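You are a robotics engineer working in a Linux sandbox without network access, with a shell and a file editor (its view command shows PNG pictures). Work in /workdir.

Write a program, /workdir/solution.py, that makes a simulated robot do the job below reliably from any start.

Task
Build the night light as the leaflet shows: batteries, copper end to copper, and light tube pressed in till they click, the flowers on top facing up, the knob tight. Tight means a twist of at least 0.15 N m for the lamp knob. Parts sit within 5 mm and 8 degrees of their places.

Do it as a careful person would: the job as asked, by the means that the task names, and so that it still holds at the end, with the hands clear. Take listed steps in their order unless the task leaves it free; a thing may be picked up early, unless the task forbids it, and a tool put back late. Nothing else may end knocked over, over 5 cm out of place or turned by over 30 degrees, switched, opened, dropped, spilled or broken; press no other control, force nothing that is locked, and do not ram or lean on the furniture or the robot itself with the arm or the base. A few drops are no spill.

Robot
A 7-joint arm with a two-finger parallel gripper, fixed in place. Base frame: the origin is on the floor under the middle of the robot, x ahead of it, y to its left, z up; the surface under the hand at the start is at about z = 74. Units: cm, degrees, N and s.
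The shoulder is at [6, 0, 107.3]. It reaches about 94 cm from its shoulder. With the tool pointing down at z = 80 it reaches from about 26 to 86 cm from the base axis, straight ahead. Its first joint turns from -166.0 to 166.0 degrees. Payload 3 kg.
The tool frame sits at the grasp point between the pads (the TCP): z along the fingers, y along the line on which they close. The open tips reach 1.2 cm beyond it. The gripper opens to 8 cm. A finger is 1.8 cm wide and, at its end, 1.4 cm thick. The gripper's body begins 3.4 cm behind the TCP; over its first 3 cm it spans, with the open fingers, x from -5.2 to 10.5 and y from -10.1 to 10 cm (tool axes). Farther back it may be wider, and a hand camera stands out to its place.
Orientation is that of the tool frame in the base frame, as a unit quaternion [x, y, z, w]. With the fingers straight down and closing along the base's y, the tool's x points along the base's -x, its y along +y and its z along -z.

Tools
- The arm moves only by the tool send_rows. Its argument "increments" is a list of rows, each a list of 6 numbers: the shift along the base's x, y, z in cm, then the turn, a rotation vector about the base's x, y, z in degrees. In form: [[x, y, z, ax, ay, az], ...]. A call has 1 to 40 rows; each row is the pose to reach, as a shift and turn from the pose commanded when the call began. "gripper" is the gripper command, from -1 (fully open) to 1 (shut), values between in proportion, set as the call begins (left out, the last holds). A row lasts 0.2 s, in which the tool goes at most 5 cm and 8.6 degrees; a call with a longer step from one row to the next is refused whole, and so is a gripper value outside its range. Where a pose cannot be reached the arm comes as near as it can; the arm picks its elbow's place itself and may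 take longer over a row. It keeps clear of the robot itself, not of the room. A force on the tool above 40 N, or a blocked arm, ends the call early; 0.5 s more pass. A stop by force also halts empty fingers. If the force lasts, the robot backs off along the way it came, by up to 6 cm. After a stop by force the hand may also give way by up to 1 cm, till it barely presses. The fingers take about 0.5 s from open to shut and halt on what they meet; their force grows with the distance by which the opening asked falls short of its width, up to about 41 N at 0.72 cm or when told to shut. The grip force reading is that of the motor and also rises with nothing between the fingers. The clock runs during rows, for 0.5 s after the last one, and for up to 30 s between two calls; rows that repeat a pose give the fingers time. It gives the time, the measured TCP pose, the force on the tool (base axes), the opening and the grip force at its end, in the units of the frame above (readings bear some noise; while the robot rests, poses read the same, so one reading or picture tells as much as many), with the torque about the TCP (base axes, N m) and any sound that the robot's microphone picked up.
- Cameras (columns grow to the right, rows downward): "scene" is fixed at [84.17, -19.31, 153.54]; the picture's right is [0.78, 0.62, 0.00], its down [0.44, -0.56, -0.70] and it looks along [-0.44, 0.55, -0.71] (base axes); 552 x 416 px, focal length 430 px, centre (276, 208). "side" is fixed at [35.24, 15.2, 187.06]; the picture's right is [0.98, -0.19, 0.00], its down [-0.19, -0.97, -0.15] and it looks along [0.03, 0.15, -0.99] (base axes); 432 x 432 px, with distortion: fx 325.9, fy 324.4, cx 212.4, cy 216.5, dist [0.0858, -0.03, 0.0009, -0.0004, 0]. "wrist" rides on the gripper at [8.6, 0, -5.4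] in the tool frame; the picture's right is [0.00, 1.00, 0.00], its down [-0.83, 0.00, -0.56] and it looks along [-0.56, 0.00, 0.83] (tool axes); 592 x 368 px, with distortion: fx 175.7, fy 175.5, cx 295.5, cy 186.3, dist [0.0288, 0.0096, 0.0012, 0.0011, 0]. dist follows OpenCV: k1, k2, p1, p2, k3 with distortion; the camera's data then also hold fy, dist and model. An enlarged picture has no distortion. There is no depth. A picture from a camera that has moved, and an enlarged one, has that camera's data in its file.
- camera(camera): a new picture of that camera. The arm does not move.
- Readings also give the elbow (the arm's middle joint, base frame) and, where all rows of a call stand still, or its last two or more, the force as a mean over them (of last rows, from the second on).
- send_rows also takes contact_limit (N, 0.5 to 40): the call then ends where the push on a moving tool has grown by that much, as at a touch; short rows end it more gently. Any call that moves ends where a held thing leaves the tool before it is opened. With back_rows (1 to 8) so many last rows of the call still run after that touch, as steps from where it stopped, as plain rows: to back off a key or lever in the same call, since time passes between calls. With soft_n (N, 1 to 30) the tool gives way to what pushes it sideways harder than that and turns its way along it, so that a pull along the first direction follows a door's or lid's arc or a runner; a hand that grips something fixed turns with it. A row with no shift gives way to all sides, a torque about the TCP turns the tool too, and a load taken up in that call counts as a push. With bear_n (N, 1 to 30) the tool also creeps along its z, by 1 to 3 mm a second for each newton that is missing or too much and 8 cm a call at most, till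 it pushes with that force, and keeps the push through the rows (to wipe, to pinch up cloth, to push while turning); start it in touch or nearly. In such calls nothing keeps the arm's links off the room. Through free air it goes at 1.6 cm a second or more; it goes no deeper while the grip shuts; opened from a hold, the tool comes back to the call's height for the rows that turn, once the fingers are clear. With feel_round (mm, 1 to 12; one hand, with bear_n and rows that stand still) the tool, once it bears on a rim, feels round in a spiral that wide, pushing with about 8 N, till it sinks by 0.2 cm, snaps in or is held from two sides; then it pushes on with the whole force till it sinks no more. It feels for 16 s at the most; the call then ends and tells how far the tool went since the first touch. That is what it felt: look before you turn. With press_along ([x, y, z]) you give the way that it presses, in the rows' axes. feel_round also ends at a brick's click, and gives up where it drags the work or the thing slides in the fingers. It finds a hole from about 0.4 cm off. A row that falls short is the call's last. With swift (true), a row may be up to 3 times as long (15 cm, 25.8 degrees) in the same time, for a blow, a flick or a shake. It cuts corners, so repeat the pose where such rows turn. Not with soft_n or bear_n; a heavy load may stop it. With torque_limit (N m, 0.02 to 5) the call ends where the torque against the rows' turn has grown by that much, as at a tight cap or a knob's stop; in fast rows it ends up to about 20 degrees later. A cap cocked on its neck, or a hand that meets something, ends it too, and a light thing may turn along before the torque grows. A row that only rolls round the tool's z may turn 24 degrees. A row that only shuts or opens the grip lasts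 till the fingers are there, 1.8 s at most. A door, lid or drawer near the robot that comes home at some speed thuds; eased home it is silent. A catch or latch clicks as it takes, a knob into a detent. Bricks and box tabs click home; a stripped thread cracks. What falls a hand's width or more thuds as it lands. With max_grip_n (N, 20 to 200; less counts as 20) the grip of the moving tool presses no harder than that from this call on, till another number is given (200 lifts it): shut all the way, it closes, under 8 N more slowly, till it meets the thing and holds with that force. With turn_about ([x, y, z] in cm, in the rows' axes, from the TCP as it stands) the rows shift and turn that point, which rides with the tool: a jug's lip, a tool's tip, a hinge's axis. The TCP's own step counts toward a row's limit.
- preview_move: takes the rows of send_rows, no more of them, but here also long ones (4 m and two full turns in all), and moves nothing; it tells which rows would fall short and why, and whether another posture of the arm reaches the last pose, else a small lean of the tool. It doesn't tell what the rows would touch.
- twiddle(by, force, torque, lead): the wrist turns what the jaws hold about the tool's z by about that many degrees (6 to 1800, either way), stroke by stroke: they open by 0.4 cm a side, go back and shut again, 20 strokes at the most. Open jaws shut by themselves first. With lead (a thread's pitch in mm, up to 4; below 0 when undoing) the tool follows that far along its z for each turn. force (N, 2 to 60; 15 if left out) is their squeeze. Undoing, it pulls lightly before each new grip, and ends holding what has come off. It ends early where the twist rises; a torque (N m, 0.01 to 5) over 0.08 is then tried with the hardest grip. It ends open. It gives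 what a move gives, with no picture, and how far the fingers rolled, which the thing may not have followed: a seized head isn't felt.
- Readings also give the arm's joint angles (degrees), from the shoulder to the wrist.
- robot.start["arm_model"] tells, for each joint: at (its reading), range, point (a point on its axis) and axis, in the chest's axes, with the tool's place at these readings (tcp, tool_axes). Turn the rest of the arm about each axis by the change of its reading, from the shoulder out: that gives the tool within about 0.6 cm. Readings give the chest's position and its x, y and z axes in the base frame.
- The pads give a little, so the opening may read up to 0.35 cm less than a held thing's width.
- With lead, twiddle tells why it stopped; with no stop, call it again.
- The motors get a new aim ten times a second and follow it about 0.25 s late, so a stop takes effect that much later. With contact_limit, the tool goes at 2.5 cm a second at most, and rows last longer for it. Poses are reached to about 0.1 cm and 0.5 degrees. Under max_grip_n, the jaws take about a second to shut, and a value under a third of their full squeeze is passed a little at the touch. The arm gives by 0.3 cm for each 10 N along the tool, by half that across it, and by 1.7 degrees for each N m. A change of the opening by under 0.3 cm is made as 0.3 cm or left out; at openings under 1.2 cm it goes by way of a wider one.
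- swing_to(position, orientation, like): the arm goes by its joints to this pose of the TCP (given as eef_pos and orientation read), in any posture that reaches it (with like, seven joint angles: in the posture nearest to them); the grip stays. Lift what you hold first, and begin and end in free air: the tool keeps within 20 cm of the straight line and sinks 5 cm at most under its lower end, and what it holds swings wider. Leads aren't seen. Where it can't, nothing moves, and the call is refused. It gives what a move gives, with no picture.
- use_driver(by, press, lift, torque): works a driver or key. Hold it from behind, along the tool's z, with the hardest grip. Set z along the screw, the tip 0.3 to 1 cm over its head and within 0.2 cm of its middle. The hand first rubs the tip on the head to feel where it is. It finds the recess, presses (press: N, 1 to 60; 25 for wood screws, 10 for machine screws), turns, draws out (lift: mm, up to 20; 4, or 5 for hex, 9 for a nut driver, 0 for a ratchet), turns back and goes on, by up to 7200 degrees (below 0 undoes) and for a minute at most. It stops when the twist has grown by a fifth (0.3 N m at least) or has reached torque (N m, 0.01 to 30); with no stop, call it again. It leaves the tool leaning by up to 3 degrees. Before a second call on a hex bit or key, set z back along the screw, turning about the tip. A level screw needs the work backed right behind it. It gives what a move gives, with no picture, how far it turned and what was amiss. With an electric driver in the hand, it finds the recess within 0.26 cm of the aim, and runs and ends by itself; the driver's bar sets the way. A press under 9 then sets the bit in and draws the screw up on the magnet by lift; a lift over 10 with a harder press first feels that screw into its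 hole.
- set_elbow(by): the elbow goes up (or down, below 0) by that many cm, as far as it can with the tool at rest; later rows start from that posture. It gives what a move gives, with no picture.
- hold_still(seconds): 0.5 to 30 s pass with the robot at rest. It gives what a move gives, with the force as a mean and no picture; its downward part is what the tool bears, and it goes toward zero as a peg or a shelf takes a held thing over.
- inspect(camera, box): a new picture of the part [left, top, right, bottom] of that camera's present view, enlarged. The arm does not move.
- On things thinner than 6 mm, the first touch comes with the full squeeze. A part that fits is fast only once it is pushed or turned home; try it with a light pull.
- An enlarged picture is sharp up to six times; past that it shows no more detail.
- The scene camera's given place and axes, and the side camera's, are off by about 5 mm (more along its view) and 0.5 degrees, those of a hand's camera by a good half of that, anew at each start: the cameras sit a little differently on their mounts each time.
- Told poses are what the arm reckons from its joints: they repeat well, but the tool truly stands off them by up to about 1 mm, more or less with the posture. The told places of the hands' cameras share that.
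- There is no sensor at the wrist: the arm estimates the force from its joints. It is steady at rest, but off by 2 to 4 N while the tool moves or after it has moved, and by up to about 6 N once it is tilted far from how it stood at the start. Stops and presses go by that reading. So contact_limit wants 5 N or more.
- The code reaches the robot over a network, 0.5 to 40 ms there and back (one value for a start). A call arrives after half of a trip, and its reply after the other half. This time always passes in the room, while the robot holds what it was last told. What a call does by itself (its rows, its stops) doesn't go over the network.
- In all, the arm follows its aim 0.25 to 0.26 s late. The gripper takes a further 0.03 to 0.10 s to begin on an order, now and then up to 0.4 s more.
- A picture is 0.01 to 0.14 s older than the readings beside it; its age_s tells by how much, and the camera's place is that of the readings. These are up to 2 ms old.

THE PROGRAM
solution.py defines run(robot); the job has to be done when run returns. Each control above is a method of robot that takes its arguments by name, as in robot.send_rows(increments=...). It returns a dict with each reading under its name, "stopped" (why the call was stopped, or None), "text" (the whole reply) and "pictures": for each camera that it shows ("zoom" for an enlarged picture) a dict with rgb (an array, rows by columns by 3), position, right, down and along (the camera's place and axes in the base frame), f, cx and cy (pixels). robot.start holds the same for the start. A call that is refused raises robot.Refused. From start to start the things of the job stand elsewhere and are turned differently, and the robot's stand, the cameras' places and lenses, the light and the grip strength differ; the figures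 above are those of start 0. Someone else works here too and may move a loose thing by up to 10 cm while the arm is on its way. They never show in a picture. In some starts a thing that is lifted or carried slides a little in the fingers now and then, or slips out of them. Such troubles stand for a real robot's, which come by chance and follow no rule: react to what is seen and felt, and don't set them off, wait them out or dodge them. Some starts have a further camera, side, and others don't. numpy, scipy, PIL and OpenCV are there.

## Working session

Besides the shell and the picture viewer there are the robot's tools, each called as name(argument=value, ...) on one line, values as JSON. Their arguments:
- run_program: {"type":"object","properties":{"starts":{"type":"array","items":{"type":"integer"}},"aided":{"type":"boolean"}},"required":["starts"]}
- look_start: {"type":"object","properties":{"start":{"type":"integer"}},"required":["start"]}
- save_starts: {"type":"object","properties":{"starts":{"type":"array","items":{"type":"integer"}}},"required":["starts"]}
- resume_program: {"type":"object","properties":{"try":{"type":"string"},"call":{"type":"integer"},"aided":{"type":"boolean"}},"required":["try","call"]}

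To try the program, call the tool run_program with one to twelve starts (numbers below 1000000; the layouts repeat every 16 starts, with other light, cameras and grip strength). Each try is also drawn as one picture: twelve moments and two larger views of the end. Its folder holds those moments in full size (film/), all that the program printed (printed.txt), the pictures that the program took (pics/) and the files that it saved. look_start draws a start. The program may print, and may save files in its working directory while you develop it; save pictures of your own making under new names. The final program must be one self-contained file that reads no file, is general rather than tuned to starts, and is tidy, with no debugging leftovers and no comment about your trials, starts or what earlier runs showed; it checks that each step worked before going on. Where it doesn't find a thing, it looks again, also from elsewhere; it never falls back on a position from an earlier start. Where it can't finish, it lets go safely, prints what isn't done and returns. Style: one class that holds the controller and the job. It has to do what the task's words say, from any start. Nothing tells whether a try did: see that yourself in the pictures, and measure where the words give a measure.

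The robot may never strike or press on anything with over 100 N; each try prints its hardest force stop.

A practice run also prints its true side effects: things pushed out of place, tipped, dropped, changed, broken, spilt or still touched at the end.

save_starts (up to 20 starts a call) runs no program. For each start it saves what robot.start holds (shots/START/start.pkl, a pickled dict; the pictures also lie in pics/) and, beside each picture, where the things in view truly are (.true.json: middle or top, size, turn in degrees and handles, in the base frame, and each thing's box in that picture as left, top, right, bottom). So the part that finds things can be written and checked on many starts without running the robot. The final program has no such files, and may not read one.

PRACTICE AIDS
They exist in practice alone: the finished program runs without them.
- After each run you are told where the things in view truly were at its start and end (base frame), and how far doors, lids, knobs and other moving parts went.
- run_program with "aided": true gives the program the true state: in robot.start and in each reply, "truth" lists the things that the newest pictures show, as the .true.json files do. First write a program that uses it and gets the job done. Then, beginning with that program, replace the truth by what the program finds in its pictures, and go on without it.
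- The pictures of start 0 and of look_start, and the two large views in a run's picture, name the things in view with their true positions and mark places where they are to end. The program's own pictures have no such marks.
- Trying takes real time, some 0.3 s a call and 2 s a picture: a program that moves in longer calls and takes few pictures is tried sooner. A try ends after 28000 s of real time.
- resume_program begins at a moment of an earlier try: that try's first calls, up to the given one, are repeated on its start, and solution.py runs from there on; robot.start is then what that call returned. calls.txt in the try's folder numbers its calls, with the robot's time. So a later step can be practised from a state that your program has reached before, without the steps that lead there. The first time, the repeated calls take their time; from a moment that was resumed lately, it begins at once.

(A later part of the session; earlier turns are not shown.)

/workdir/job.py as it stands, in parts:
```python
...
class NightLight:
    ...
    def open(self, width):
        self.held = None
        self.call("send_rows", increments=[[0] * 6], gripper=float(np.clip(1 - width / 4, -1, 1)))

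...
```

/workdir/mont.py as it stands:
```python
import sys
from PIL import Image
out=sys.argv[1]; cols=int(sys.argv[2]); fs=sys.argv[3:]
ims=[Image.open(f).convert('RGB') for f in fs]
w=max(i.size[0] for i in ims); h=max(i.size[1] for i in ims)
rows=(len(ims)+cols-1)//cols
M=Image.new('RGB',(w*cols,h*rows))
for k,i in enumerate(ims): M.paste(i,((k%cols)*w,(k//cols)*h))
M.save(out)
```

run_program(starts=[112,113,114,115,116,117,118,119,120,121,122,123])

```text
start 112: the program ran to its end; ended at 777 s after 497 calls; force stops 0; side effects: none; picture: runs/036_start112/film.png
truly, at the start (base frame, cm): lamp foot middle [46.0, 50.6, 76.7], turned -118.0 degrees; battery cover middle [27.0, 64.3, 76.7], turned 143.0 degrees; red ring middle [55.2, 15.3, 75.7], turned 160.0 degrees; mirror disc middle [64.7, 10.0, 81.2], turned -44.0 degrees; orange ring middle [59.4, 42.2, 74.9], turned 59.0 degrees; mirror disc middle [68.6, 14.1, 81.2], turned -44.0 degrees; yellow ring middle [60.2, 7.7, 75.4], turned 100.0 degrees; mirror disc middle [72.5, 18.1, 81.2], turned -44.0 degrees; green ring middle [62.7, 31.6, 75.7], turned 0.0 degrees; mirror disc middle [76.4, 22.1, 81.2], turned -44.0 degrees; blue ring middle [57.6, 20.6, 75.7], turned 24.0 degrees; violet flower disc middle [80.3, 26.2, 81.2], turned -44.0 degrees; fibre washer middle [10.5, 64.2, 75.9], turned -49.0 degrees; lamp battery middle [3.9, 63.1, 75.5], turned -20.0 degrees; lamp battery middle [7.4, 69.3, 75.5], turned -89.0 degrees; light tube middle [18.6, 57.3, 81.3], turned -49.0 degrees
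truly, at the end (base frame, cm): lamp foot middle [46.0, 50.6, 76.7], turned -119.0 degrees; battery cover middle [46.0, 50.6, 77.5], turned 124.0 degrees; red ring middle [46.0, 50.6, 80.7], turned -175.0 degrees; mirror disc middle [46.0, 50.7, 81.7], turned 31.0 degrees; orange ring middle [46.0, 50.6, 82.6], turned 4.0 degrees; mirror disc middle [46.0, 50.6, 83.6], turned 23.0 degrees; yellow ring middle [46.0, 50.6, 84.5], turned 98.0 degrees; mirror disc middle [46.0, 50.6, 85.5], turned 24.0 degrees; green ring middle [46.0, 50.6, 86.5], turned 41.0 degrees; mirror disc middle [46.0, 50.6, 87.4], turned 23.0 degrees; blue ring middle [46.0, 50.6, 88.4], turned 57.0 degrees; violet flower disc middle [46.0, 50.6, 89.3], turned 108.0 degrees; fibre washer middle [46.0, 50.6, 89.5], turned -69.0 degrees; lamp battery middle [44.4, 47.7, 76.6], turned -120.0 degrees; lamp battery middle [47.6, 53.5, 76.6], turned -118.0 degrees; light tube middle [46.0, 50.6, 84.6], turned -68.0 degrees
The night light is built.

start 113: the program ran to its end; ended at 226 s after 133 calls; force stops 0; side effects: none; picture: runs/036_start113/film.png
truly, at the start (base frame, cm): lamp foot middle [54.9, 55.3, 76.7], turned -71.0 degrees; battery cover middle [8.1, 77.9, 76.7], turned 46.0 degrees; red ring middle [62.4, 35.0, 75.4], turned 120.0 degrees; mirror disc middle [69.0, 12.8, 81.2], turned -41.0 degrees; orange ring middle [69.2, 53.1, 74.9], turned -43.0 degrees; mirror disc middle [72.6, 17.0, 81.2], turned -41.0 degrees; yellow ring middle [65.4, 23.3, 75.7], turned 92.0 degrees; mirror disc middle [76.3, 21.3, 81.2], turned -41.0 degrees; green ring middle [70.7, 30.8, 75.7], turned 116.0 degrees; mirror disc middle [79.9, 25.5, 81.2], turned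 -41.0 degrees; blue ring middle [66.8, 38.5, 75.7], turned 75.0 degrees; violet flower disc middle [83.5, 29.8, 81.2], turned -41.0 degrees; fibre washer middle [17.6, 71.7, 75.9], turned -41.0 degrees; lamp battery middle [34.4, 72.6, 75.5], turned -56.0 degrees; lamp battery middle [25.0, 74.5, 75.5], turned -20.0 degrees; light tube middle [26.5, 65.9, 81.3], turned -41.0 degrees
truly, at the end (base frame, cm): lamp foot middle [54.9, 55.3, 76.7], turned -71.0 degrees; battery cover middle [8.1, 77.9, 76.7], turned 46.0 degrees; red ring middle [62.4, 35.0, 75.4], turned 120.0 degrees; mirror disc middle [69.0, 12.8, 81.2], turned -41.0 degrees; orange ring middle [69.2, 53.1, 74.9], turned -43.0 degrees; mirror disc middle [72.6, 17.0, 81.2], turned -41.0 degrees; yellow ring middle [65.4, 23.3, 75.7], turned 92.0 degrees; mirror disc middle [76.3, 21.3, 81.2], turned -41.0 degrees; green ring middle [70.7, 30.8, 75.7], turned 116.0 degrees; mirror disc middle [79.9, 25.5, 81.2], turned -41.0 degrees; blue ring middle [66.8, 38.5, 75.7], turned 75.0 degrees; violet flower disc middle [83.5, 29.8, 81.2], turned -41.0 degrees; fibre washer middle [17.6, 71.7, 75.9], turned -41.0 degrees; lamp battery middle [56.0, 52.2, 76.6], turned -71.0 degrees; lamp battery middle [28.4, 67.7, 75.5], turned 76.0 degrees; light tube middle [26.5, 65.9, 81.3], turned -41.0 degrees
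first battery: it cannot be placed as it is held
second battery: there is no way to take it
second battery: there is no way to take it
second battery: there is no way to take it
second battery: there is no way to take it
second battery: there is no way to take it
second battery: there is no way to take it
second battery: there is no way to take it
Not done: second battery, cover, tube, red ring, mirror disc 1, orange ring, mirror disc 2, yellow ring, mirror disc 3, green ring, mirror disc 4, blue ring, flower disc, washer, knob.

start 114: the program ran to its end; ended at 853 s after 528 calls; force stops 0; side effects: none; picture: runs/036_start114/film.png
truly, at the start (base frame, cm): lamp foot middle [43.3, 59.1, 76.7], turned 43.0 degrees; battery cover middle [19.0, 82.6, 76.7], turned 156.0 degrees; red ring middle [61.7, 37.1, 75.7], turned 8.0 degrees; mirror disc middle [62.2, 13.2, 81.2], turned -45.0 degrees; orange ring middle [65.9, 45.0, 75.4], turned -83.0 degrees; mirror disc middle [66.1, 17.2, 81.2], turned -45.0 degrees; yellow ring middle [45.9, 23.0, 75.4], turned 153.0 degrees; mirror disc middle [70.0, 21.1, 81.2], turned -45.0 degrees; green ring middle [53.2, 19.0, 75.7], turned -95.0 degrees; mirror disc middle [74.0, 25.1, 81.2], turned -45.0 degrees; blue ring middle [64.3, 30.8, 75.7], turned 50.0 degrees; violet flower disc middle [77.9, 29.1, 81.2], turned -45.0 degrees; fibre washer middle [17.0, 66.6, 75.9], turned -47.0 degrees; lamp battery middle [26.1, 73.7, 75.5], turned 161.0 degrees; lamp battery middle [31.2, 68.9, 75.5], turned 121.0 degrees; light tube middle [25.3, 60.0, 81.3], turned -47.0 degrees
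truly, at the end (base frame, cm): lamp foot middle [43.3, 59.2, 76.7], turned 42.0 degrees; battery cover middle [43.3, 59.2, 77.5], turned 127.0 degrees; red ring middle [43.3, 59.2, 80.7], turned -19.0 degrees; mirror disc middle [43.3, 59.2, 81.7], turned 34.0 degrees; orange ring middle [43.3, 59.2, 82.6], turned -144.0 degrees; mirror disc middle [43.3, 59.2, 83.6], turned 28.0 degrees; yellow ring middle [43.3, 59.2, 84.5], turned 14.0 degrees; mirror disc middle [43.3, 59.2, 85.5], turned 26.0 degrees; green ring middle [43.4, 59.2, 86.5], turned -56.0 degrees; mirror disc middle [43.4, 59.2, 87.4], turned 25.0 degrees; blue ring middle [43.4, 59.2, 88.4], turned 114.0 degrees; violet flower disc middle [43.4, 59.2, 89.3], turned 120.0 degrees; fibre washer middle [43.4, 59.2, 89.5], turned -59.0 degrees; lamp battery middle [40.9, 56.9, 76.7], turned 42.0 degrees; lamp battery middle [45.8, 61.4, 76.6], turned 43.0 degrees; light tube middle [43.3, 59.2, 84.6], turned -64.0 degrees
The night light is built.

start 115: the program ran to its end; ended at 851 s after 529 calls; force stops 0; side effects: none; picture: runs/036_start115/film.png
truly, at the start (base frame, cm): lamp foot middle [49.2, 37.4, 76.7], turned 54.0 degrees; battery cover middle [13.3, 73.6, 76.7], turned 29.0 degrees; red ring middle [50.2, 7.3, 75.7], turned -168.0 degrees; mirror disc middle [57.5, 0.9, 81.2], turned -45.0 degrees; orange ring middle [76.4, 25.9, 74.9], turned -54.0 degrees; mirror disc middle [61.5, 4.8, 81.2], turned -45.0 degrees; yellow ring middle [42.8, 11.3, 75.7], turned 105.0 degrees; mirror disc middle [65.5, 8.7, 81.2], turned -45.0 degrees; green ring middle [51.9, 18.7, 75.7], turned 99.0 degrees; mirror disc middle [69.4, 12.7, 81.2], turned -45.0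 degrees; blue ring middle [56.3, -3.2, 75.7], turned 43.0 degrees; violet flower disc middle [73.4, 16.6, 81.2], turned -45.0 degrees; fibre washer middle [12.0, 60.7, 75.9], turned -46.0 degrees; lamp battery middle [12.4, 44.0, 75.5], turned 119.0 degrees; lamp battery middle [25.5, 56.3, 75.5], turned 91.0 degrees; light tube middle [20.3, 54.2, 81.3], turned -46.0 degrees
truly, at the end (base frame, cm): lamp foot middle [49.2, 37.5, 76.7], turned 54.0 degrees; battery cover middle [49.2, 37.5, 77.5], turned -16.0 degrees; red ring middle [49.2, 37.5, 80.7], turned -136.0 degrees; mirror disc middle [49.2, 37.5, 81.7], turned 4.0 degrees; orange ring middle [49.2, 37.5, 82.6], turned -99.0 degrees; mirror disc middle [49.2, 37.5, 83.6], turned 6.0 degrees; yellow ring middle [49.2, 37.4, 84.5], turned 136.0 degrees; mirror disc middle [49.2, 37.4, 85.5], turned 6.0 degrees; green ring middle [49.2, 37.4, 86.5], turned 134.0 degrees; mirror disc middle [49.2, 37.5, 87.4], turned 5.0 degrees; blue ring middle [49.2, 37.5, 88.4], turned 43.0 degrees; violet flower disc middle [49.2, 37.5, 89.3], turned 102.0 degrees; fibre washer middle [49.2, 37.5, 89.5], turned -72.0 degrees; lamp battery middle [47.2, 34.8, 76.6], turned 54.0 degrees; light tube middle [49.2, 37.5, 84.6], turned -72.0 degrees; lamp knob middle [49.2, 37.5, 90.6], turned 44.0 degrees
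orange ring: it slipped out of the fingers
The night light is built.

start 116: the program ran to its end; ended at 855 s after 517 calls; force stops 0; side effects: none; picture: runs/036_start116/film.png
truly, at the start (base frame, cm): lamp foot middle [60.6, 40.6, 76.7], turned -108.0 degrees; battery cover middle [31.5, 68.5, 76.7], turned -55.0 degrees; red ring middle [67.2, 18.7, 75.7], turned 133.0 degrees; mirror disc middle [67.7, 5.8, 81.2], turned -45.0 degrees; orange ring middle [78.5, 35.7, 75.4], turned -115.0 degrees; mirror disc middle [71.6, 9.8, 81.2], turned -45.0 degrees; yellow ring middle [63.1, 15.2, 75.7], turned -20.0 degrees; mirror disc middle [75.6, 13.7, 81.2], turned -45.0 degrees; green ring middle [69.5, 23.3, 75.7], turned -125.0 degrees; mirror disc middle [79.6, 17.7, 81.2], turned -45.0 degrees; blue ring middle [57.5, 8.9, 75.4], turned -32.0 degrees; violet flower disc middle [83.5, 21.6, 81.2], turned -45.0 degrees; fibre washer middle [25.2, 59.3, 75.9], turned -39.0 degrees; lamp battery middle [19.9, 70.0, 75.5], turned 158.0 degrees; lamp battery middle [21.5, 48.7, 75.5], turned 147.0 degrees; light tube middle [34.3, 53.9, 81.3], turned -39.0 degrees
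truly, at the end (base frame, cm): lamp foot middle [60.7, 40.6, 76.7], turned -108.0 degrees; battery cover middle [60.7, 40.7, 77.5], turned -83.0 degrees; red ring middle [60.7, 40.6, 80.7], turned -138.0 degrees; mirror disc middle [60.7, 40.6, 81.7], turned -1.0 degrees; orange ring middle [60.7, 40.6, 82.6], turned -143.0 degrees; mirror disc middle [60.7, 40.6, 83.6], turned 1.0 degrees; yellow ring middle [60.7, 40.6, 84.5], turned 45.0 degrees; mirror disc middle [60.7, 40.6, 85.5], turned 4.0 degrees; green ring middle [60.7, 40.6, 86.5], turned -109.0 degrees; mirror disc middle [60.7, 40.6, 87.4], turned 2.0 degrees; blue ring middle [60.7, 40.6, 88.4], turned -39.0 degrees; violet flower disc middle [60.7, 40.6, 89.3], turned 90.0 degrees; fibre washer middle [60.7, 40.6, 89.5], turned -62.0 degrees; lamp battery middle [59.7, 37.5, 76.6], turned -108.0 degrees; lamp battery middle [61.7, 43.8, 76.6], turned -108.0 degrees; light tube middle [60.7, 40.6, 84.6], turned -56.0 degrees
The night light is built.

start 117: the program ran to its end; ended at 786 s after 500 calls; force stops 0; side effects: none; picture: runs/036_start117/film.png
truly, at the start (base frame, cm): lamp foot middle [48.2, 46.4, 76.7], turned -1.0 degrees; battery cover middle [21.8, 82.3, 76.7], turned 86.0 degrees; red ring middle [56.0, 23.2, 75.7], turned 103.0 degrees; mirror disc middle [66.1, 7.8, 81.2], turned -40.0 degrees; orange ring middle [73.1, 34.4, 75.7], turned -40.0 degrees; mirror disc middle [69.7, 12.0, 81.2], turned -40.0 degrees; yellow ring middle [65.3, 32.8, 75.7], turned 101.0 degrees; mirror disc middle [73.4, 16.3, 81.2], turned -40.0 degrees; green ring middle [63.9, 22.0, 75.7], turned -139.0 degrees; mirror disc middle [77.0, 20.6, 81.2], turned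 -40.0 degrees; blue ring middle [58.2, 9.4, 75.7], turned 80.0 degrees; violet flower disc middle [80.6, 24.8, 81.2], turned -40.0 degrees; fibre washer middle [16.5, 65.5, 75.9], turned -48.0 degrees; lamp battery middle [12.8, 63.5, 75.5], turned 35.0 degrees; lamp battery middle [7.5, 69.2, 75.5], turned 102.0 degrees; light tube middle [24.6, 58.6, 81.3], turned -48.0 degrees
truly, at the end (base frame, cm): lamp foot middle [48.2, 46.4, 76.7], turned -1.0 degrees; battery cover middle [48.2, 46.4, 77.5], turned 54.0 degrees; red ring middle [48.2, 46.4, 80.7], turned 137.0 degrees; mirror disc middle [48.2, 46.4, 81.7], turned 8.0 degrees; orange ring middle [48.2, 46.4, 82.6], turned 38.0 degrees; mirror disc middle [48.2, 46.4, 83.6], turned 10.0 degrees; yellow ring middle [48.2, 46.4, 84.5], turned 156.0 degrees; mirror disc middle [48.2, 46.4, 85.5], turned 11.0 degrees; green ring middle [48.2, 46.4, 86.5], turned -99.0 degrees; mirror disc middle [48.2, 46.4, 87.4], turned 11.0 degrees; blue ring middle [48.2, 46.4, 88.4], turned 111.0 degrees; violet flower disc middle [48.2, 46.4, 89.3], turned 105.0 degrees; fibre washer middle [48.2, 46.4, 89.5], turned -70.0 degrees; lamp battery middle [44.9, 46.5, 76.7], turned -1.0 degrees; lamp battery middle [51.5, 46.3, 76.6], turned 179.0 degrees; light tube middle [48.2, 46.4, 84.6], turned -71.0 degrees
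The night light is built.

start 118: the program ran to its end; ended at 775 s after 505 calls; force stops 0; side effects: none; picture: runs/036_start118/film.png
truly, at the start (base frame, cm): lamp foot middle [48.6, 49.3, 76.7], turned 124.0 degrees; battery cover middle [17.0, 74.6, 76.7], turned -100.0 degrees; red ring middle [47.7, 26.6, 75.7], turned 125.0 degrees; mirror disc middle [58.4, 10.5, 81.2], turned -41.0 degrees; orange ring middle [67.2, 37.4, 75.7], turned 70.0 degrees; mirror disc middle [62.1, 14.7, 81.2], turned -41.0 degrees; yellow ring middle [53.1, 10.8, 75.7], turned -27.0 degrees; mirror disc middle [65.8, 19.0, 81.2], turned -41.0 degrees; green ring middle [60.5, 28.3, 75.7], turned -114.0 degrees; mirror disc middle [69.4, 23.2, 81.2], turned -41.0 degrees; blue ring middle [55.8, 22.0, 75.7], turned -173.0 degrees; violet flower disc middle [73.1, 27.4, 81.2], turned -41.0 degrees; fibre washer middle [13.6, 62.4, 75.9], turned -43.0 degrees; lamp battery middle [7.0, 62.3, 75.5], turned -132.0 degrees; lamp battery middle [17.9, 54.8, 75.5], turned -125.0 degrees; light tube middle [22.4, 56.4, 81.3], turned -43.0 degrees
truly, at the end (base frame, cm): lamp foot middle [48.6, 49.3, 76.7], turned 125.0 degrees; battery cover middle [48.6, 49.3, 77.5], turned -145.0 degrees; red ring middle [48.5, 49.4, 80.7], turned 140.0 degrees; mirror disc middle [48.5, 49.3, 81.7], turned 8.0 degrees; orange ring middle [48.5, 49.3, 82.6], turned 153.0 degrees; mirror disc middle [48.5, 49.3, 83.6], turned 5.0 degrees; yellow ring middle [48.5, 49.3, 84.5], turned -31.0 degrees; mirror disc middle [48.5, 49.3, 85.5], turned 17.0 degrees; green ring middle [48.5, 49.3, 86.5], turned -100.0 degrees; mirror disc middle [48.5, 49.3, 87.4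], turned 16.0 degrees; blue ring middle [48.5, 49.3, 88.4], turned -111.0 degrees; violet flower disc middle [48.5, 49.3, 89.3], turned 112.0 degrees; fibre washer middle [48.5, 49.3, 89.5], turned -73.0 degrees; lamp battery middle [50.4, 46.6, 76.6], turned 124.0 degrees; lamp battery middle [46.7, 52.0, 76.6], turned 125.0 degrees; light tube middle [48.6, 49.3, 84.6], turned -60.0 degrees
The night light is built.

start 119: the program ran to its end; ended at 814 s after 499 calls; force stops 0; side effects: none; picture: runs/036_start119/film.png
truly, at the start (base frame, cm): lamp foot middle [50.1, 39.7, 76.7], turned -98.0 degrees; battery cover middle [27.8, 73.7, 76.5], turned -41.0 degrees; red ring middle [70.1, -8.3, 75.7], turned -7.0 degrees; mirror disc middle [67.7, -1.3, 81.2], turned -45.0 degrees; orange ring middle [76.8, 33.1, 74.9], turned -48.0 degrees; mirror disc middle [71.6, 2.7, 81.2], turned -45.0 degrees; yellow ring middle [62.6, 8.5, 75.7], turned 19.0 degrees; mirror disc middle [75.6, 6.7, 81.2], turned -45.0 degrees; green ring middle [71.1, 17.5, 75.7], turned 20.0 degrees; mirror disc middle [79.6, 10.6, 81.2], turned -45.0 degrees; blue ring middle [53.1, 10.0, 75.7], turned -172.0 degrees; violet flower disc middle [83.5, 14.6, 81.2], turned -45.0 degrees; fibre washer middle [22.3, 53.3, 75.9], turned -48.0 degrees; lamp battery middle [19.8, 62.4, 75.5], turned 58.0 degrees; lamp battery middle [43.9, 47.4, 74.7], turned 129.0 degrees; light tube middle [30.5, 46.5, 81.3], turned -48.0 degrees
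truly, at the end (base frame, cm): lamp foot middle [50.1, 39.7, 76.7], turned -98.0 degrees; battery cover middle [50.1, 39.7, 77.5], turned -69.0 degrees; red ring middle [50.1, 39.7, 80.7], turned -83.0 degrees; mirror disc middle [50.0, 39.7, 81.7], turned 19.0 degrees; orange ring middle [50.1, 39.6, 82.6], turned -36.0 degrees; mirror disc middle [50.1, 39.7, 83.6], turned 13.0 degrees; yellow ring middle [50.1, 39.7, 84.5], turned 76.0 degrees; mirror disc middle [50.1, 39.7, 85.5], turned 13.0 degrees; green ring middle [50.1, 39.7, 86.5], turned 54.0 degrees; mirror disc middle [50.1, 39.7, 87.4], turned 17.0 degrees; blue ring middle [50.1, 39.6, 88.4], turned -149.0 degrees; violet flower disc middle [50.1, 39.6, 89.3], turned 98.0 degrees; fibre washer middle [50.1, 39.6, 89.5], turned -97.0 degrees; lamp battery middle [49.6, 36.4, 76.7], turned -99.0 degrees; lamp battery middle [50.5, 42.9, 76.6], turned -98.0 degrees; light tube middle [50.1, 39.7, 84.6], turned -57.0 degrees
The night light is built.

start 120: the program ran to its end; ended at 832 s after 503 calls; force stops 0; side effects: none; picture: runs/036_start120/film.png
truly, at the start (base frame, cm): lamp foot middle [39.6, 50.5, 76.7], turned -83.0 degrees; battery cover middle [16.6, 84.6, 76.7], turned -169.0 degrees; red ring middle [41.2, 18.8, 75.7], turned -59.0 degrees; mirror disc middle [53.3, 9.9, 81.2], turned -50.0 degrees; orange ring middle [77.8, 44.8, 74.9], turned 64.0 degrees; mirror disc middle [57.6, 13.5, 81.2], turned -50.0 degrees; yellow ring middle [44.8, 14.7, 75.7], turned -140.0 degrees; mirror disc middle [61.8, 17.1, 81.2], turned -50.0 degrees; green ring middle [53.0, 22.8, 75.7], turned 151.0 degrees; mirror disc middle [66.1, 20.8, 81.2], turned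 -50.0 degrees; blue ring middle [45.8, 21.2, 75.7], turned -17.0 degrees; violet flower disc middle [70.4, 24.4, 81.2], turned -50.0 degrees; fibre washer middle [14.5, 66.6, 75.9], turned -47.0 degrees; lamp battery middle [27.2, 64.3, 75.5], turned 153.0 degrees; lamp battery middle [9.2, 74.1, 75.5], turned 19.0 degrees; light tube middle [22.8, 60.0, 81.3], turned -47.0 degrees
truly, at the end (base frame, cm): lamp foot middle [39.6, 50.5, 76.7], turned -83.0 degrees; battery cover middle [39.7, 50.5, 77.5], turned 159.0 degrees; red ring middle [39.6, 50.5, 80.7], turned 17.0 degrees; mirror disc middle [39.6, 50.5, 81.7], turned 16.0 degrees; orange ring middle [39.6, 50.5, 82.6], turned 73.0 degrees; mirror disc middle [39.6, 50.5, 83.6], turned 19.0 degrees; yellow ring middle [39.7, 50.5, 84.5], turned 167.0 degrees; mirror disc middle [39.6, 50.5, 85.5], turned 21.0 degrees; mirror disc middle [39.6, 50.5, 87.4], turned 18.0 degrees; blue ring middle [39.7, 50.5, 88.4], turned 11.0 degrees; violet flower disc middle [39.6, 50.5, 89.3], turned 115.0 degrees; fibre washer middle [39.7, 50.5, 89.5], turned -60.0 degrees; lamp battery middle [40.0, 47.2, 76.6], turned -82.0 degrees; lamp battery middle [39.2, 53.8, 76.6], turned -84.0 degrees; light tube middle [39.6, 50.5, 84.6], turned -59.0 degrees; lamp knob middle [39.6, 50.5, 90.6], turned -147.0 degrees
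The night light is built.

start 121: the program ran to its end; ended at 976 s after 579 calls; force stops 0; side effects: none; picture: runs/036_start121/film.png
truly, at the start (base frame, cm): lamp foot middle [47.1, 66.0, 76.7], turned -144.0 degrees; battery cover middle [25.7, 80.2, 76.7], turned 57.0 degrees; red ring middle [46.3, 33.4, 75.4], turned 9.0 degrees; mirror disc middle [61.9, 21.0, 81.2], turned -46.0 degrees; orange ring middle [66.8, 50.4, 75.7], turned 55.0 degrees; mirror disc middle [66.0, 24.9, 81.2], turned -46.0 degrees; yellow ring middle [53.7, 19.9, 74.9], turned -86.0 degrees; mirror disc middle [70.0, 28.8, 81.2], turned -46.0 degrees; green ring middle [85.6, 35.6, 75.7], turned -11.0 degrees; mirror disc middle [74.1, 32.6, 81.2], turned -46.0 degrees; blue ring middle [66.0, 38.1, 75.7], turned 35.0 degrees; violet flower disc middle [78.1, 36.5, 81.2], turned -46.0 degrees; fibre washer middle [12.3, 77.1, 75.9], turned -51.0 degrees; lamp battery middle [0.5, 77.0, 75.5], turned 174.0 degrees; lamp battery middle [9.9, 82.9, 75.5], turned 115.0 degrees; light tube middle [20.2, 69.9, 81.3], turned -51.0 degrees
truly, at the end (base frame, cm): lamp foot middle [47.1, 66.1, 76.7], turned -144.0 degrees; battery cover middle [47.1, 66.1, 77.5], turned -57.0 degrees; red ring middle [47.1, 66.0, 80.7], turned -67.0 degrees; mirror disc middle [47.1, 66.0, 81.7], turned 14.0 degrees; orange ring middle [47.1, 66.1, 82.6], turned 86.0 degrees; mirror disc middle [47.1, 66.0, 83.6], turned 18.0 degrees; yellow ring middle [47.1, 66.1, 84.5], turned -39.0 degrees; mirror disc middle [47.1, 66.0, 85.5], turned 32.0 degrees; green ring middle [47.1, 66.1, 86.5], turned 56.0 degrees; mirror disc middle [47.1, 66.1, 87.4], turned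 29.0 degrees; blue ring middle [47.1, 66.1, 88.4], turned -15.0 degrees; violet flower disc middle [47.1, 66.1, 89.3], turned 110.0 degrees; fibre washer middle [47.1, 66.1, 89.5], turned -61.0 degrees; lamp battery middle [49.8, 68.0, 76.6], turned -143.0 degrees; lamp battery middle [44.5, 64.1, 76.6], turned -144.0 degrees; light tube middle [47.1, 66.1, 84.6], turned -65.0 degrees
The night light is built.

start 122: the program ran to its end; ended at 874 s after 519 calls; force stops 1, the hardest at 40 N; side effects: none; picture: runs/036_start122/film.png
truly, at the start (base frame, cm): lamp foot middle [41.4, 46.6, 76.7], turned -160.0 degrees; battery cover middle [11.3, 82.3, 76.7], turned -147.0 degrees; red ring middle [80.9, 21.7, 75.7], turned 134.0 degrees; mirror disc middle [58.6, 7.0, 81.2], turned -45.0 degrees; orange ring middle [61.9, 45.6, 74.9], turned 37.0 degrees; mirror disc middle [62.6, 10.9, 81.2], turned -45.0 degrees; yellow ring middle [52.6, 15.2, 75.7], turned 80.0 degrees; mirror disc middle [66.6, 14.9, 81.2], turned -45.0 degrees; green ring middle [59.7, 1.3, 75.7], turned -13.0 degrees; mirror disc middle [70.5, 18.8, 81.2], turned -45.0 degrees; blue ring middle [47.0, 20.5, 75.7], turned 147.0 degrees; violet flower disc middle [74.5, 22.8, 81.2], turned -45.0 degrees; fibre washer middle [12.9, 67.5, 75.9], turned -50.0 degrees; lamp battery middle [4.9, 65.0, 75.5], turned -134.0 degrees; lamp battery middle [27.4, 60.3, 75.3], turned 34.0 degrees; light tube middle [20.8, 60.4, 81.3], turned -50.0 degrees
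truly, at the end (base frame, cm): lamp foot middle [41.4, 46.6, 76.7], turned -161.0 degrees; battery cover middle [41.4, 46.7, 77.5], turned 173.0 degrees; red ring middle [41.4, 46.7, 80.7], turned 14.0 degrees; mirror disc middle [41.4, 46.6, 81.7], turned 8.0 degrees; orange ring middle [41.3, 46.6, 82.6], turned 49.0 degrees; mirror disc middle [41.4, 46.6, 83.6], turned 23.0 degrees; yellow ring middle [41.3, 46.6, 84.5], turned 145.0 degrees; mirror disc middle [41.4, 46.6, 85.5], turned 20.0 degrees; green ring middle [41.4, 46.6, 86.5], turned -13.0 degrees; mirror disc middle [41.4, 46.6, 87.4], turned 23.0 degrees; blue ring middle [41.4, 46.6, 88.4], turned 173.0 degrees; violet flower disc middle [41.4, 46.6, 89.3], turned 118.0 degrees; fibre washer middle [41.3, 46.6, 89.5], turned -71.0 degrees; lamp battery middle [38.3, 45.5, 76.7], turned -161.0 degrees; lamp battery middle [44.5, 47.7, 76.6], turned -162.0 degrees; light tube middle [41.4, 46.6, 84.6], turned -71.0 degrees
The night light is built.

start 123: the program ran to its end; ended at 843 s after 510 calls; force stops 0; side effects: none; picture: runs/036_start123/film.png
truly, at the start (base frame, cm): lamp foot middle [48.8, 42.1, 76.7], turned 141.0 degrees; battery cover middle [10.8, 79.9, 76.7], turned 35.0 degrees; red ring middle [54.8, 24.4, 75.7], turned -152.0 degrees; mirror disc middle [56.7, 10.7, 81.2], turned -45.0 degrees; orange ring middle [82.4, 44.0, 74.9], turned 4.0 degrees; mirror disc middle [60.6, 14.7, 81.2], turned -45.0 degrees; yellow ring middle [43.8, 22.3, 75.7], turned 179.0 degrees; mirror disc middle [64.6, 18.7, 81.2], turned -45.0 degrees; green ring middle [57.2, 29.3, 75.7], turned 163.0 degrees; mirror disc middle [68.5, 22.7, 81.2], turned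 -45.0 degrees; blue ring middle [49.7, 18.1, 75.7], turned 48.0 degrees; violet flower disc middle [72.5, 26.7, 81.2], turned -45.0 degrees; fibre washer middle [13.7, 64.7, 75.9], turned -38.0 degrees; lamp battery middle [15.8, 50.1, 75.5], turned -116.0 degrees; lamp battery middle [30.2, 63.3, 75.5], turned 106.0 degrees; light tube middle [22.9, 59.4, 81.3], turned -38.0 degrees
truly, at the end (base frame, cm): lamp foot middle [48.8, 42.1, 76.7], turned 141.0 degrees; battery cover middle [48.9, 42.1, 77.5], turned -15.0 degrees; red ring middle [48.9, 42.1, 80.7], turned -68.0 degrees; mirror disc middle [48.8, 42.1, 81.7], turned 10.0 degrees; orange ring middle [48.8, 42.1, 82.6], turned -6.0 degrees; mirror disc middle [48.9, 42.0, 83.6], turned 11.0 degrees; yellow ring middle [48.9, 42.1, 84.5], turned -163.0 degrees; mirror disc middle [48.9, 42.1, 85.5], turned 14.0 degrees; green ring middle [48.8, 42.1, 86.5], turned 77.0 degrees; mirror disc middle [48.9, 42.1, 87.4], turned 11.0 degrees; blue ring middle [48.9, 42.1, 88.4], turned 135.0 degrees; violet flower disc middle [48.9, 42.1, 89.3], turned 107.0 degrees; fibre washer middle [48.8, 42.1, 89.5], turned -70.0 degrees; lamp battery middle [51.4, 40.0, 76.6], turned 141.0 degrees; lamp battery middle [46.3, 44.2, 76.7], turned 141.0 degrees; light tube middle [48.8, 42.1, 84.6], turned -68.0 degrees
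The night light is built.
```

```bash
cd /workdir; ls runs/036_start113 runs/036_start113/pics | head -20; ls runs/036_start113/pics | tail -8; tail -45 runs/036_start113/calls.txt | cut -c1-150; grep -n -i "force\|stop" runs/036_start122/calls.txt | cut -c1-250 | head
```

```text
runs/036_start113:
calls.txt
film
film.png
pics
printed.txt
solution.py

runs/036_start113/pics:
000_scene.json
000_scene.png
000_side.json
000_side.png
000_wrist.json
000_wrist.png
003_wrist.json
003_wrist.png
004_wrist.json
004_wrist.png
005_zoom.json
151_wrist.json
151_wrist.png
152_zoom.json
152_zoom.png
156_wrist.json
156_wrist.png
157_zoom.json
157_zoom.png
89 111.0 s send_rows
90 111.9 s send_rows
91 112.9 s send_rows
92 113.6 s send_rows
93 114.8 s send_rows
94 115.7 s send_rows
95 117.5 s send_rows
96 120.3 s swing_to
97 121.3 s swing_to
98 121.4 s inspect
99 123.0 s send_rows
100 124.2 s send_rows
101 124.2 s inspect
102 125.3 s send_rows
103 128.6 s swing_to
104 128.6 s camera
105 131.5 s swing_to
106 131.5 s camera
107 131.7 s inspect
108 143.3 s send_rows
109 145.2 s swing_to
110 145.2 s camera
111 145.5 s inspect
112 157.5 s send_rows
113 158.9 s swing_to
114 159.0 s camera
115 159.2 s inspect
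116 170.8 s send_rows
117 172.3 s swing_to
118 172.3 s camera
119 172.5 s inspect
120 183.4 s send_rows
121 184.9 s swing_to
122 184.9 s camera
123 185.2 s inspect
124 197.4 s send_rows
125 198.8 s swing_to
126 198.9 s camera
127 199.1 s inspect
128 211.1 s send_rows
129 212.5 s swing_to
130 212.5 s camera
131 212.7 s inspect
132 223.6 s send_rows
133 225.8 s swing_to
```

```bash
cd /workdir && ls runs/036_start113/pics/*.png | tail -22 | xargs -n1 basename | tr '\n' ' '; python3 mont.py a.png 2 runs/036_start113/pics/151_wrist.png runs/036_start113/pics/152_zoom.png; cat off.py; grep -n "===" runs/035_start81/log.txt | head -5; sed -n 1,14p t10.py | cut -c1-220
```

```text
074_zoom.png 077_zoom.png 087_zoom.png 088_zoom.png 099_zoom.png 116_zoom.png 120_zoom.png 123_wrist.png 126_wrist.png 127_zoom.png 131_wrist.png 132_zoom.png 136_wrist.png 137_zoom.png 141_wrist.png 142_zoom.png 146_wrist.png 147_zoom.png 151_wrist.png 152_zoom.png 156_wrist.png 157_zoom.png """offline helpers"""
import sys,pickle,glob
sys.path.insert(0,'/workdir')
from job import *
import job,show
from dev import draw
np.set_printoptions(precision=2,suppress=True,linewidth=170)
def state(run,n=None):
    if n is None: n=max(int(f.split('/')[-1][:-4]) for f in glob.glob(f'/workdir/runs/{run}/state/*.pkl'))
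    s=NightLight.__new__(NightLight); z=pickle.load(open('/workdir/shots/0/start.pkl','rb'))
    s.__init__(SimpleNamespace(start=z))
    s.__dict__.update(pickle.load(open(f'/workdir/runs/{run}/state/{n}.pkl','rb'))); s.held=s.held and STEP[s.held]; return s
_R={}
def replies(run):
    if run not in _R:
        st,R=pickle.load(open(f'/workdir/runs/{run}/replies.pkl','rb')); R=[r for r in R if not isinstance(r[2],str)]
        first=int([l for l in open(f'/workdir/runs/{run}/log.txt') if ' t=' in l[:8]][0].split()[0])
        _R[run]={first+i:r for i,r in enumerate(R)}
    return _R[run]
def reading(run,n):
    R=replies(run)
    while 'eef_pos' not in R[n][2]: n-=1
    return R[n][2]
def view(run,n,s):
    P=list(replies(run)[n][2]['pictures'].values())[0]; v=make_view(P,s.fix,s.gain)
    v.screens.append((v.told@inv(MOUNT),hand_boxes(reading(run,n)['width'])[:10])); return v
112:=== do first battery (state 39)
133:=== recover (state 50)
145:=== do first battery (state 59)
195:=== do second battery (state 93)
247:=== do cover (state 129)
"""offline: can dropped parts be taken and placed?"""
from off import *
import re,time
rng=np.random.default_rng(int(sys.argv[2]) if len(sys.argv)>2 else 0)
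RUNS=['029_start32','029_start33','029_start35','029_start37','029_start40','029_start44','029_start46','029_start47']
def at_step(run,name):
    m=re.search(r'=== do %s \(state (\d+)\)'%name,open(f'runs/{run}/log.txt').read()); return state(run,int(m[1]))
CASES={'tube':('tube',93,lambda R:75.35-(R@(0,0,-11.1))[2]),'ring':('yellow ring',90,lambda R:75.4),'knob':('knob',90,lambda R:75.4),'knobup':('knob',180,lambda R:74.95),'washer':('washer',0,lambda R:74.1)}
name,tilt,zf=CASES[sys.argv[1]]; part=STEP[name]
for run in RUNS:
    s=at_step(run,name)
    for _ in range(50):
        home=s.last_seen[name][:3,3]; p=home+(s.lamp[:3,3]-home)*rng.uniform(.2,.7)+rng.normal(0,4,3); R=turn(Z,rng.uniform(0,360))@turn(Y,tilt)
        T=pose(R,[*p[:2],zf(R)])
```

View /workdir/a.png

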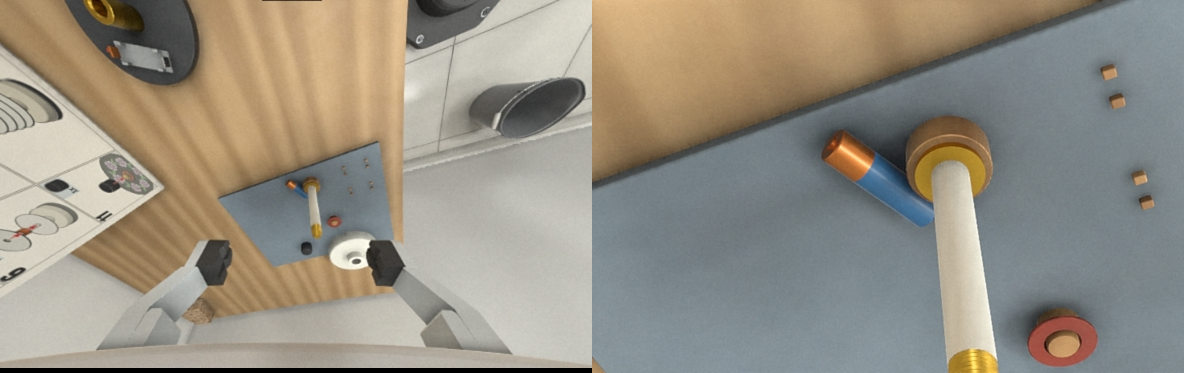

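```bash
cd /workdir && cat runs/036_start122/printed.txt; python3 - <<'EOF'
import re
def seq(f):
    L=[l.split() for l in open(f) if l[0].isdigit()]
    out=[];t0=0
    for l in L:
        t=float(l[1]); k={'send_rows':'r','swing_to':'S','camera':'c','inspect':'i','twiddle':'T'}.get(l[3],'?')
        out.append((int(l[0]),k,t-t0)); t0=t
    return out
s=seq('runs/036_start122/calls.txt')
print(' '.join((f'[{n}]' if n%20==0 else '')+(k if k in 'ci' else f'{k}{d:.1f}') for n,k,d in s[38:200]))
print(' '.join((f'[{n}]' if n%20==0 else '')+(k if k in 'ci' else f'{k}{d:.1f}') for n,k,d in s[-45:]))
EOF
ls runs/036_start117/pics/*.png | xargs -n1 basename | sed -n 28,48p | tr '\n' ' '
```

```text
The night light is built.
i [40]S3.2 c S2.6 c S3.1 S2.0 c S4.2 c S2.2 c S2.9 c S4.1 S2.8 c i r1.7 S3.5 i [60]r2.6 r1.1 i r0.9 r1.7 r1.4 r1.5 r0.7 S6.0 i i r1.2 r0.9 r2.0 r1.9 r1.9 r1.9 r0.7 r1.0 r1.1 [80]i r1.0 r1.1 r0.9 r0.9 r1.0 r0.9 r0.9 r0.9 r0.9 r1.0 r0.7 r1.2 r0.9 r1.2 S3.7 S1.8 i r1.4 r1.1 [100]i r0.9 r1.7 r1.4 r1.5 r0.7 S2.9 S2.5 i i r1.8 r0.9 r0.8 r1.9 r1.9 r1.9 r1.9 r0.9 r1.2 i [120]r0.9 r1.1 r1.2 r0.9 r0.9 r0.9 r0.9 r0.7 r1.1 r1.0 r6.9 S3.1 S0.8 i r8.1 r1.2 i r0.9 r1.8 r1.4 [140]r1.5 r0.9 S4.0 i i r1.8 r1.0 r0.7 r0.8 r1.9 r2.0 r1.9 r1.9 r2.5 r0.9 r1.1 i r1.1 S2.6 i [160]r1.6 r1.2 i r0.9 r1.7 r0.9 r1.5 r0.7 S27.5 i i r24.1 r0.7 r2.0 r1.9 r1.9 r1.9 r6.7 r2.3 i [180]S4.3 S0.9 i i r1.1 r0.7 r1.9 r1.9 r1.9 r2.0 r1.0 r0.9 r0.9 r0.9 r0.9 r0.8 r0.9 r1.3 r2.9 S5.0 [200]S0.8
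r1.7 r1.5 r1.5 r0.8 S3.5 [480]S1.6 i i r1.1 r0.7 r1.9 r2.0 r1.9 r0.9 r1.1 i r1.1 S1.4 S2.4 i r2.5 r1.1 i r0.8 r1.7 [500]r1.0 r1.5 r0.7 S2.5 S0.9 i i r1.0 r0.7 r1.9 r2.0 r0.7 T59.6 T60.8 T35.7 r0.7 r1.1 i r1.0 S1.8
037_zoom.png 039_zoom.png 040_zoom.png 041_zoom.png 042_zoom.png 043_zoom.png 044_zoom.png 048_zoom.png 051_zoom.png 055_wrist.png 056_zoom.png 059_zoom.png 063_zoom.png 073_zoom.png 074_zoom.png 085_zoom.png 103_zoom.png 106_zoom.png 116_zoom.png 117_zoom.png 128_zoom.png 
```

```bash
cd /workdir && cat > solution.py <<'EOF'
def run(robot):
    print(robot.start["text"][:500])
EOF
python3 - <<'EOF'
import glob,json,numpy as np
fs=sorted(glob.glob('runs/036_start117/pics/*_zoom.json'))
for f in fs[34:46]:
    j=json.load(open(f)); p=np.array(j['position']); a=np.array(j['along']); print(f[-13:-10],np.round(p+a*(76.5-p[2])/a[2])[:2],end='; ')
EOF
```

```text
116 [46. 47.]; 117 [46. 47.]; 128 [45. 46.]; 145 [22. 87.]; 148 [22. 82.]; 157 [58. 58.]; 158 [58. 58.]; 177 [50. 49.]; 181 [27. 65.]; 185 [26. 62.]; 193 [52. 51.]; 194 [52. 51.]; 
```

resume_program(try="036_start122", call=200)

```text
start 122: the program ran to its end; ended at 307 s after 0 calls; force stops 1, the hardest at 40 N; side effects: none; picture: runs/037_start122/film.png
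truly, at the start (base frame, cm): lamp foot middle [41.4, 46.6, 76.7], turned -160.0 degrees; battery cover middle [11.3, 82.3, 76.7], turned -147.0 degrees; red ring middle [80.9, 21.7, 75.7], turned 134.0 degrees; mirror disc middle [58.6, 7.0, 81.2], turned -45.0 degrees; orange ring middle [61.9, 45.6, 74.9], turned 37.0 degrees; mirror disc middle [62.6, 10.9, 81.2], turned -45.0 degrees; yellow ring middle [52.6, 15.2, 75.7], turned 80.0 degrees; mirror disc middle [66.6, 14.9, 81.2], turned -45.0 degrees; green ring middle [59.7, 1.3, 75.7], turned -13.0 degrees; mirror disc middle [70.5, 18.8, 81.2], turned -45.0 degrees; blue ring middle [47.0, 20.5, 75.7], turned 147.0 degrees; violet flower disc middle [74.5, 22.8, 81.2], turned -45.0 degrees; fibre washer middle [12.9, 67.5, 75.9], turned -50.0 degrees; lamp battery middle [4.9, 65.0, 75.5], turned -134.0 degrees; lamp battery middle [27.4, 60.3, 75.3], turned 34.0 degrees; light tube middle [20.8, 60.4, 81.3], turned -50.0 degrees
truly, at the end (base frame, cm): lamp foot middle [41.4, 46.6, 76.7], turned -160.0 degrees; battery cover middle [41.3, 46.7, 77.5], turned 173.0 degrees; red ring middle [81.0, 12.9, 74.9], turned 123.0 degrees; mirror disc middle [58.6, 7.0, 81.2], turned -45.0 degrees; orange ring middle [61.9, 45.6, 74.9], turned 37.0 degrees; mirror disc middle [62.6, 10.9, 81.2], turned -45.0 degrees; yellow ring middle [52.6, 15.2, 75.7], turned 80.0 degrees; mirror disc middle [66.6, 14.9, 81.2], turned -45.0 degrees; green ring middle [59.7, 1.3, 75.7], turned -13.0 degrees; mirror disc middle [70.5, 18.8, 81.2], turned -45.0 degrees; blue ring middle [47.0, 20.5, 75.7], turned 147.0 degrees; violet flower disc middle [74.5, 22.8, 81.2], turned -45.0 degrees; fibre washer middle [12.9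, 67.5, 75.9], turned -50.0 degrees; lamp battery middle [38.3, 45.5, 76.7], turned -161.0 degrees; lamp battery middle [44.5, 47.7, 76.6], turned -162.0 degrees; light tube middle [41.4, 46.6, 84.6], turned -71.0 degrees
time: 307.2
eef_pos: [81.91, 12.72, 84.56]
orientation: [0.984, -0.175, -0.042, -0.008]
force: [-0.7, 0.6, 2.1]
wrist_torque: [-0.07, -0.04, -0.13]
width: 4.62
finger_force: 0.1
joint angles: [8.0, 61.0, 1.8, 55.3, 1.0, 67.9, -151.3]
elbow: [37.3, 4.7, 115.4]
chest position: [0.0, 0.0, 107.29]
chest axes: [[1.0, 0.0, 0.0001], [0.0, 1.0, 0.0], [-0.0001, 0.0, 1.0]]
stops so far: 1, the hardest at 40 N
```

resume_program(try="036_start122", call=177)

```text
start 122: the program ran to its end; ended at 274 s after 0 calls; force stops 1, the hardest at 40 N; side effects: lamp tube is still touched; picture: runs/038_start122/film.png
truly, at the start (base frame, cm): lamp foot middle [41.4, 46.6, 76.7], turned -160.0 degrees; battery cover middle [11.3, 82.3, 76.7], turned -147.0 degrees; red ring middle [80.9, 21.7, 75.7], turned 134.0 degrees; mirror disc middle [58.6, 7.0, 81.2], turned -45.0 degrees; orange ring middle [61.9, 45.6, 74.9], turned 37.0 degrees; mirror disc middle [62.6, 10.9, 81.2], turned -45.0 degrees; yellow ring middle [52.6, 15.2, 75.7], turned 80.0 degrees; mirror disc middle [66.6, 14.9, 81.2], turned -45.0 degrees; green ring middle [59.7, 1.3, 75.7], turned -13.0 degrees; mirror disc middle [70.5, 18.8, 81.2], turned -45.0 degrees; blue ring middle [47.0, 20.5, 75.7], turned 147.0 degrees; violet flower disc middle [74.5, 22.8, 81.2], turned -45.0 degrees; fibre washer middle [12.9, 67.5, 75.9], turned -50.0 degrees; lamp battery middle [4.9, 65.0, 75.5], turned -134.0 degrees; lamp battery middle [27.4, 60.3, 75.3], turned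 34.0 degrees; light tube middle [20.8, 60.4, 81.3], turned -50.0 degrees
truly, at the end (base frame, cm): lamp foot middle [41.4, 46.6, 76.7], turned -160.0 degrees; battery cover middle [41.3, 46.7, 77.5], turned 173.0 degrees; red ring middle [81.0, 12.9, 74.9], turned 123.0 degrees; mirror disc middle [58.6, 7.0, 81.2], turned -45.0 degrees; orange ring middle [61.9, 45.6, 74.9], turned 37.0 degrees; mirror disc middle [62.6, 10.9, 81.2], turned -45.0 degrees; yellow ring middle [52.6, 15.2, 75.7], turned 80.0 degrees; mirror disc middle [66.6, 14.9, 81.2], turned -45.0 degrees; green ring middle [59.7, 1.3, 75.7], turned -13.0 degrees; mirror disc middle [70.5, 18.8, 81.2], turned -45.0 degrees; blue ring middle [47.0, 20.5, 75.7], turned 147.0 degrees; violet flower disc middle [74.5, 22.8, 81.2], turned -45.0 degrees; fibre washer middle [12.9, 67.5, 75.9], turned -50.0 degrees; lamp battery middle [38.3, 45.5, 76.7], turned -161.0 degrees; lamp battery middle [44.5, 47.7, 76.6], turned -162.0 degrees; light tube middle [81.0, 12.6, 81.8], turned -150.0 degrees
time: 273.8
eef_pos: [81.12, 12.58, 85.51]
orientation: [0.258, 0.966, -0.003, 0.005]
force: [-0.2, -0.7, 0.1]
wrist_torque: [0.05, -0.04, 0.01]
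width: 1.33
finger_force: 23.7
joint angles: [10.2, 53.5, -0.8, 68.5, 0.2, 57.7, 39.5]
elbow: [35.8, 5.2, 119.5]
joints allow a turn about the tool's z of: [90.0, -270.0]
chest position: [0.01, 0.0, 107.29]
chest axes: [[1.0, 0.0, 0.0], [0.0, 1.0, 0.0], [0.0, 0.0, 1.0]]
stops so far: 1, the hardest at 40 N
```

```bash
cd /workdir && python3 mont.py a.png 2 runs/036_start117/pics/128_zoom.png runs/036_start117/pics/158_zoom.png; awk '/=== do tube/,/=== do red ring/' runs/035_start90/log.txt | grep -v "fit\|measure sure" | sed -n 10,32p | cut -c1-210
```

```text
 168 t=207.9 cpu=0.1 send_rows n=1 to=[-0.03, -0.01, -1.25, 0.28, 0.2, -0.05] -> p=[20.8, 60.57, 87.27] F=[0.8, 0.2, 2.4] w=3.25  
 169 t=209.6 cpu=0.0 send_rows n=6 to=[-0.0, -0.01, -2.25, -0.25, -0.04, -0.05] contact_limit=6 -> p=[20.79, 60.54, 84.9] F=[2.6, 0.7, 2.5] w=3.25  
 170 t=210.5 cpu=0.0 send_rows n=1 to=[0, 0, 0, 0, 0, 0] gripper=1.0 max_grip_n=200 -> p=[20.79, 60.55, 84.92] F=[2.4, 0.7, 2.7] w=1.33  
 171 t=212.0 cpu=0.0 send_rows n=5 to=[0.0, 0.0, 3.0, 0.0, 0.0, 0.0] -> p=[20.78, 60.48, 87.93] F=[1.0, 0.6, -0.6] w=1.33  
 172 t=212.7 cpu=0.0 send_rows n=1 to=[0.0, 0.0, 3.0, 0.0, 0.0, 0.0] -> p=[20.77, 60.46, 90.96] F=[1.4, 0.7, 1.4] w=1.33  
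 173 t=238.2 cpu=22.3 swing_to position=[81.0, 21.8, 91.3] like=[16.0, 55.0, 0.0, 57.0, -0.0, 68.0, 46.0] -> p=[80.93, 21.92, 91.31] F=[1.5, 1.9, 0.4] w=1.33  
 174 t=None cpu=0.0 inspect camera=wrist box=[121.0, 104.0, 473.0, 323.0]
     held tube moved 0.14 in_hand [-0.11 -0.   -2.55] axis [-0.02 -0.   -1.  ] | ERR [ 0.03  0.09 -0.05] truth yaw -150.0 tilt 0
 175 t=None cpu=0.1 inspect camera=wrist box=[246.0, 116.0, 345.0, 178.0]
     remember red ring [80.88 21.84 75.7 ] axis [-0.  0.  1.] | ERR [-0.02  0.14  0.  ] truth yaw 134.0 tilt 0
 176 t=260.4 cpu=20.4 send_rows n=2 to=[-0.1, -0.13, -3.64, -0.35, -0.74, -0.04] -> p=[80.88, 21.66, 87.63] F=[1.6, -1.3, 1.9] w=1.33  
 177 t=261.2 cpu=0.0 send_rows n=1 to=[-0.05, 0.13, -0.86, -0.17, -0.07, -0.04] -> p=[80.8, 21.8, 86.71] F=[2.5, -0.2, 1.7] w=1.33  
 178 t=263.1 cpu=0.0 send_rows n=7 to=[0.0, 0.0, -0.29, 0.0, 0.0, 0.0] -> p=[80.84, 21.77, 86.52] F=[1.9, -0.3, 1.5] w=1.33  
 179 t=265.0 cpu=0.0 send_rows n=7 to=[0.0, 0.0, -0.29, 0.0, 0.0, 0.0] -> p=[80.78, 21.78, 86.2] F=[1.8, 0.0, 1.2] w=1.33  
 180 t=266.9 cpu=0.0 send_rows n=7 to=[0.0, 0.0, -0.29, 0.0, 0.0, 0.0] -> p=[80.84, 21.81, 85.9] F=[0.0, -0.9, 0.8] w=1.33  
 181 t=268.8 cpu=0.0 send_rows n=7 to=[0.0, 0.0, -0.29, 0.0, 0.0, 0.0] -> p=[80.8, 21.78, 85.59] F=[-0.2, 0.2, 0.7] w=1.33  
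 182 t=269.5 cpu=0.0 send_rows n=1 to=[0.03, 0.01, -0.17, -0.17, -0.07, -0.04] contact_limit=6 -> p=[80.8, 21.78, 85.46] F=[-0.3, 0.0, 0.5] w=1.33  
     lowered True sway 0.15 left 0.04 release 0.00 entry 1.05
 183 t=276.2 cpu=0.0 send_rows n=31 to=[0.0, -9.0, 0.0, 0.0, 0.0, 0.0] contact_limit=8 -> p=[80.83, 12.86, 85.45] F=[1.5, 2.5, 1.1] w=1.33  
     remember red ring [80.88 12.91 75.7 ] axis [-0.  0.  1.] | ERR [-0.02 -0.19  0.8 ] truth yaw 123.0 tilt 0
 184 t=278.4 cpu=0.0 send_rows n=8 to=[0.0, 0.0, 15.09, 0.0, 0.0, 0.0] -> p=[80.82, 12.83, 100.52] F=[2.2, 0.9, -0.8] w=1.33  
 185 t=None cpu=0.0 inspect camera=wrist box=[248.0, 93.0, 346.0, 154.0]
     remember red ring [81.15 13.04 74.43] axis [-0.25  0.1   0.96] | ERR [ 0.25 -0.06 -0.47] truth yaw 123.0 tilt 0
```

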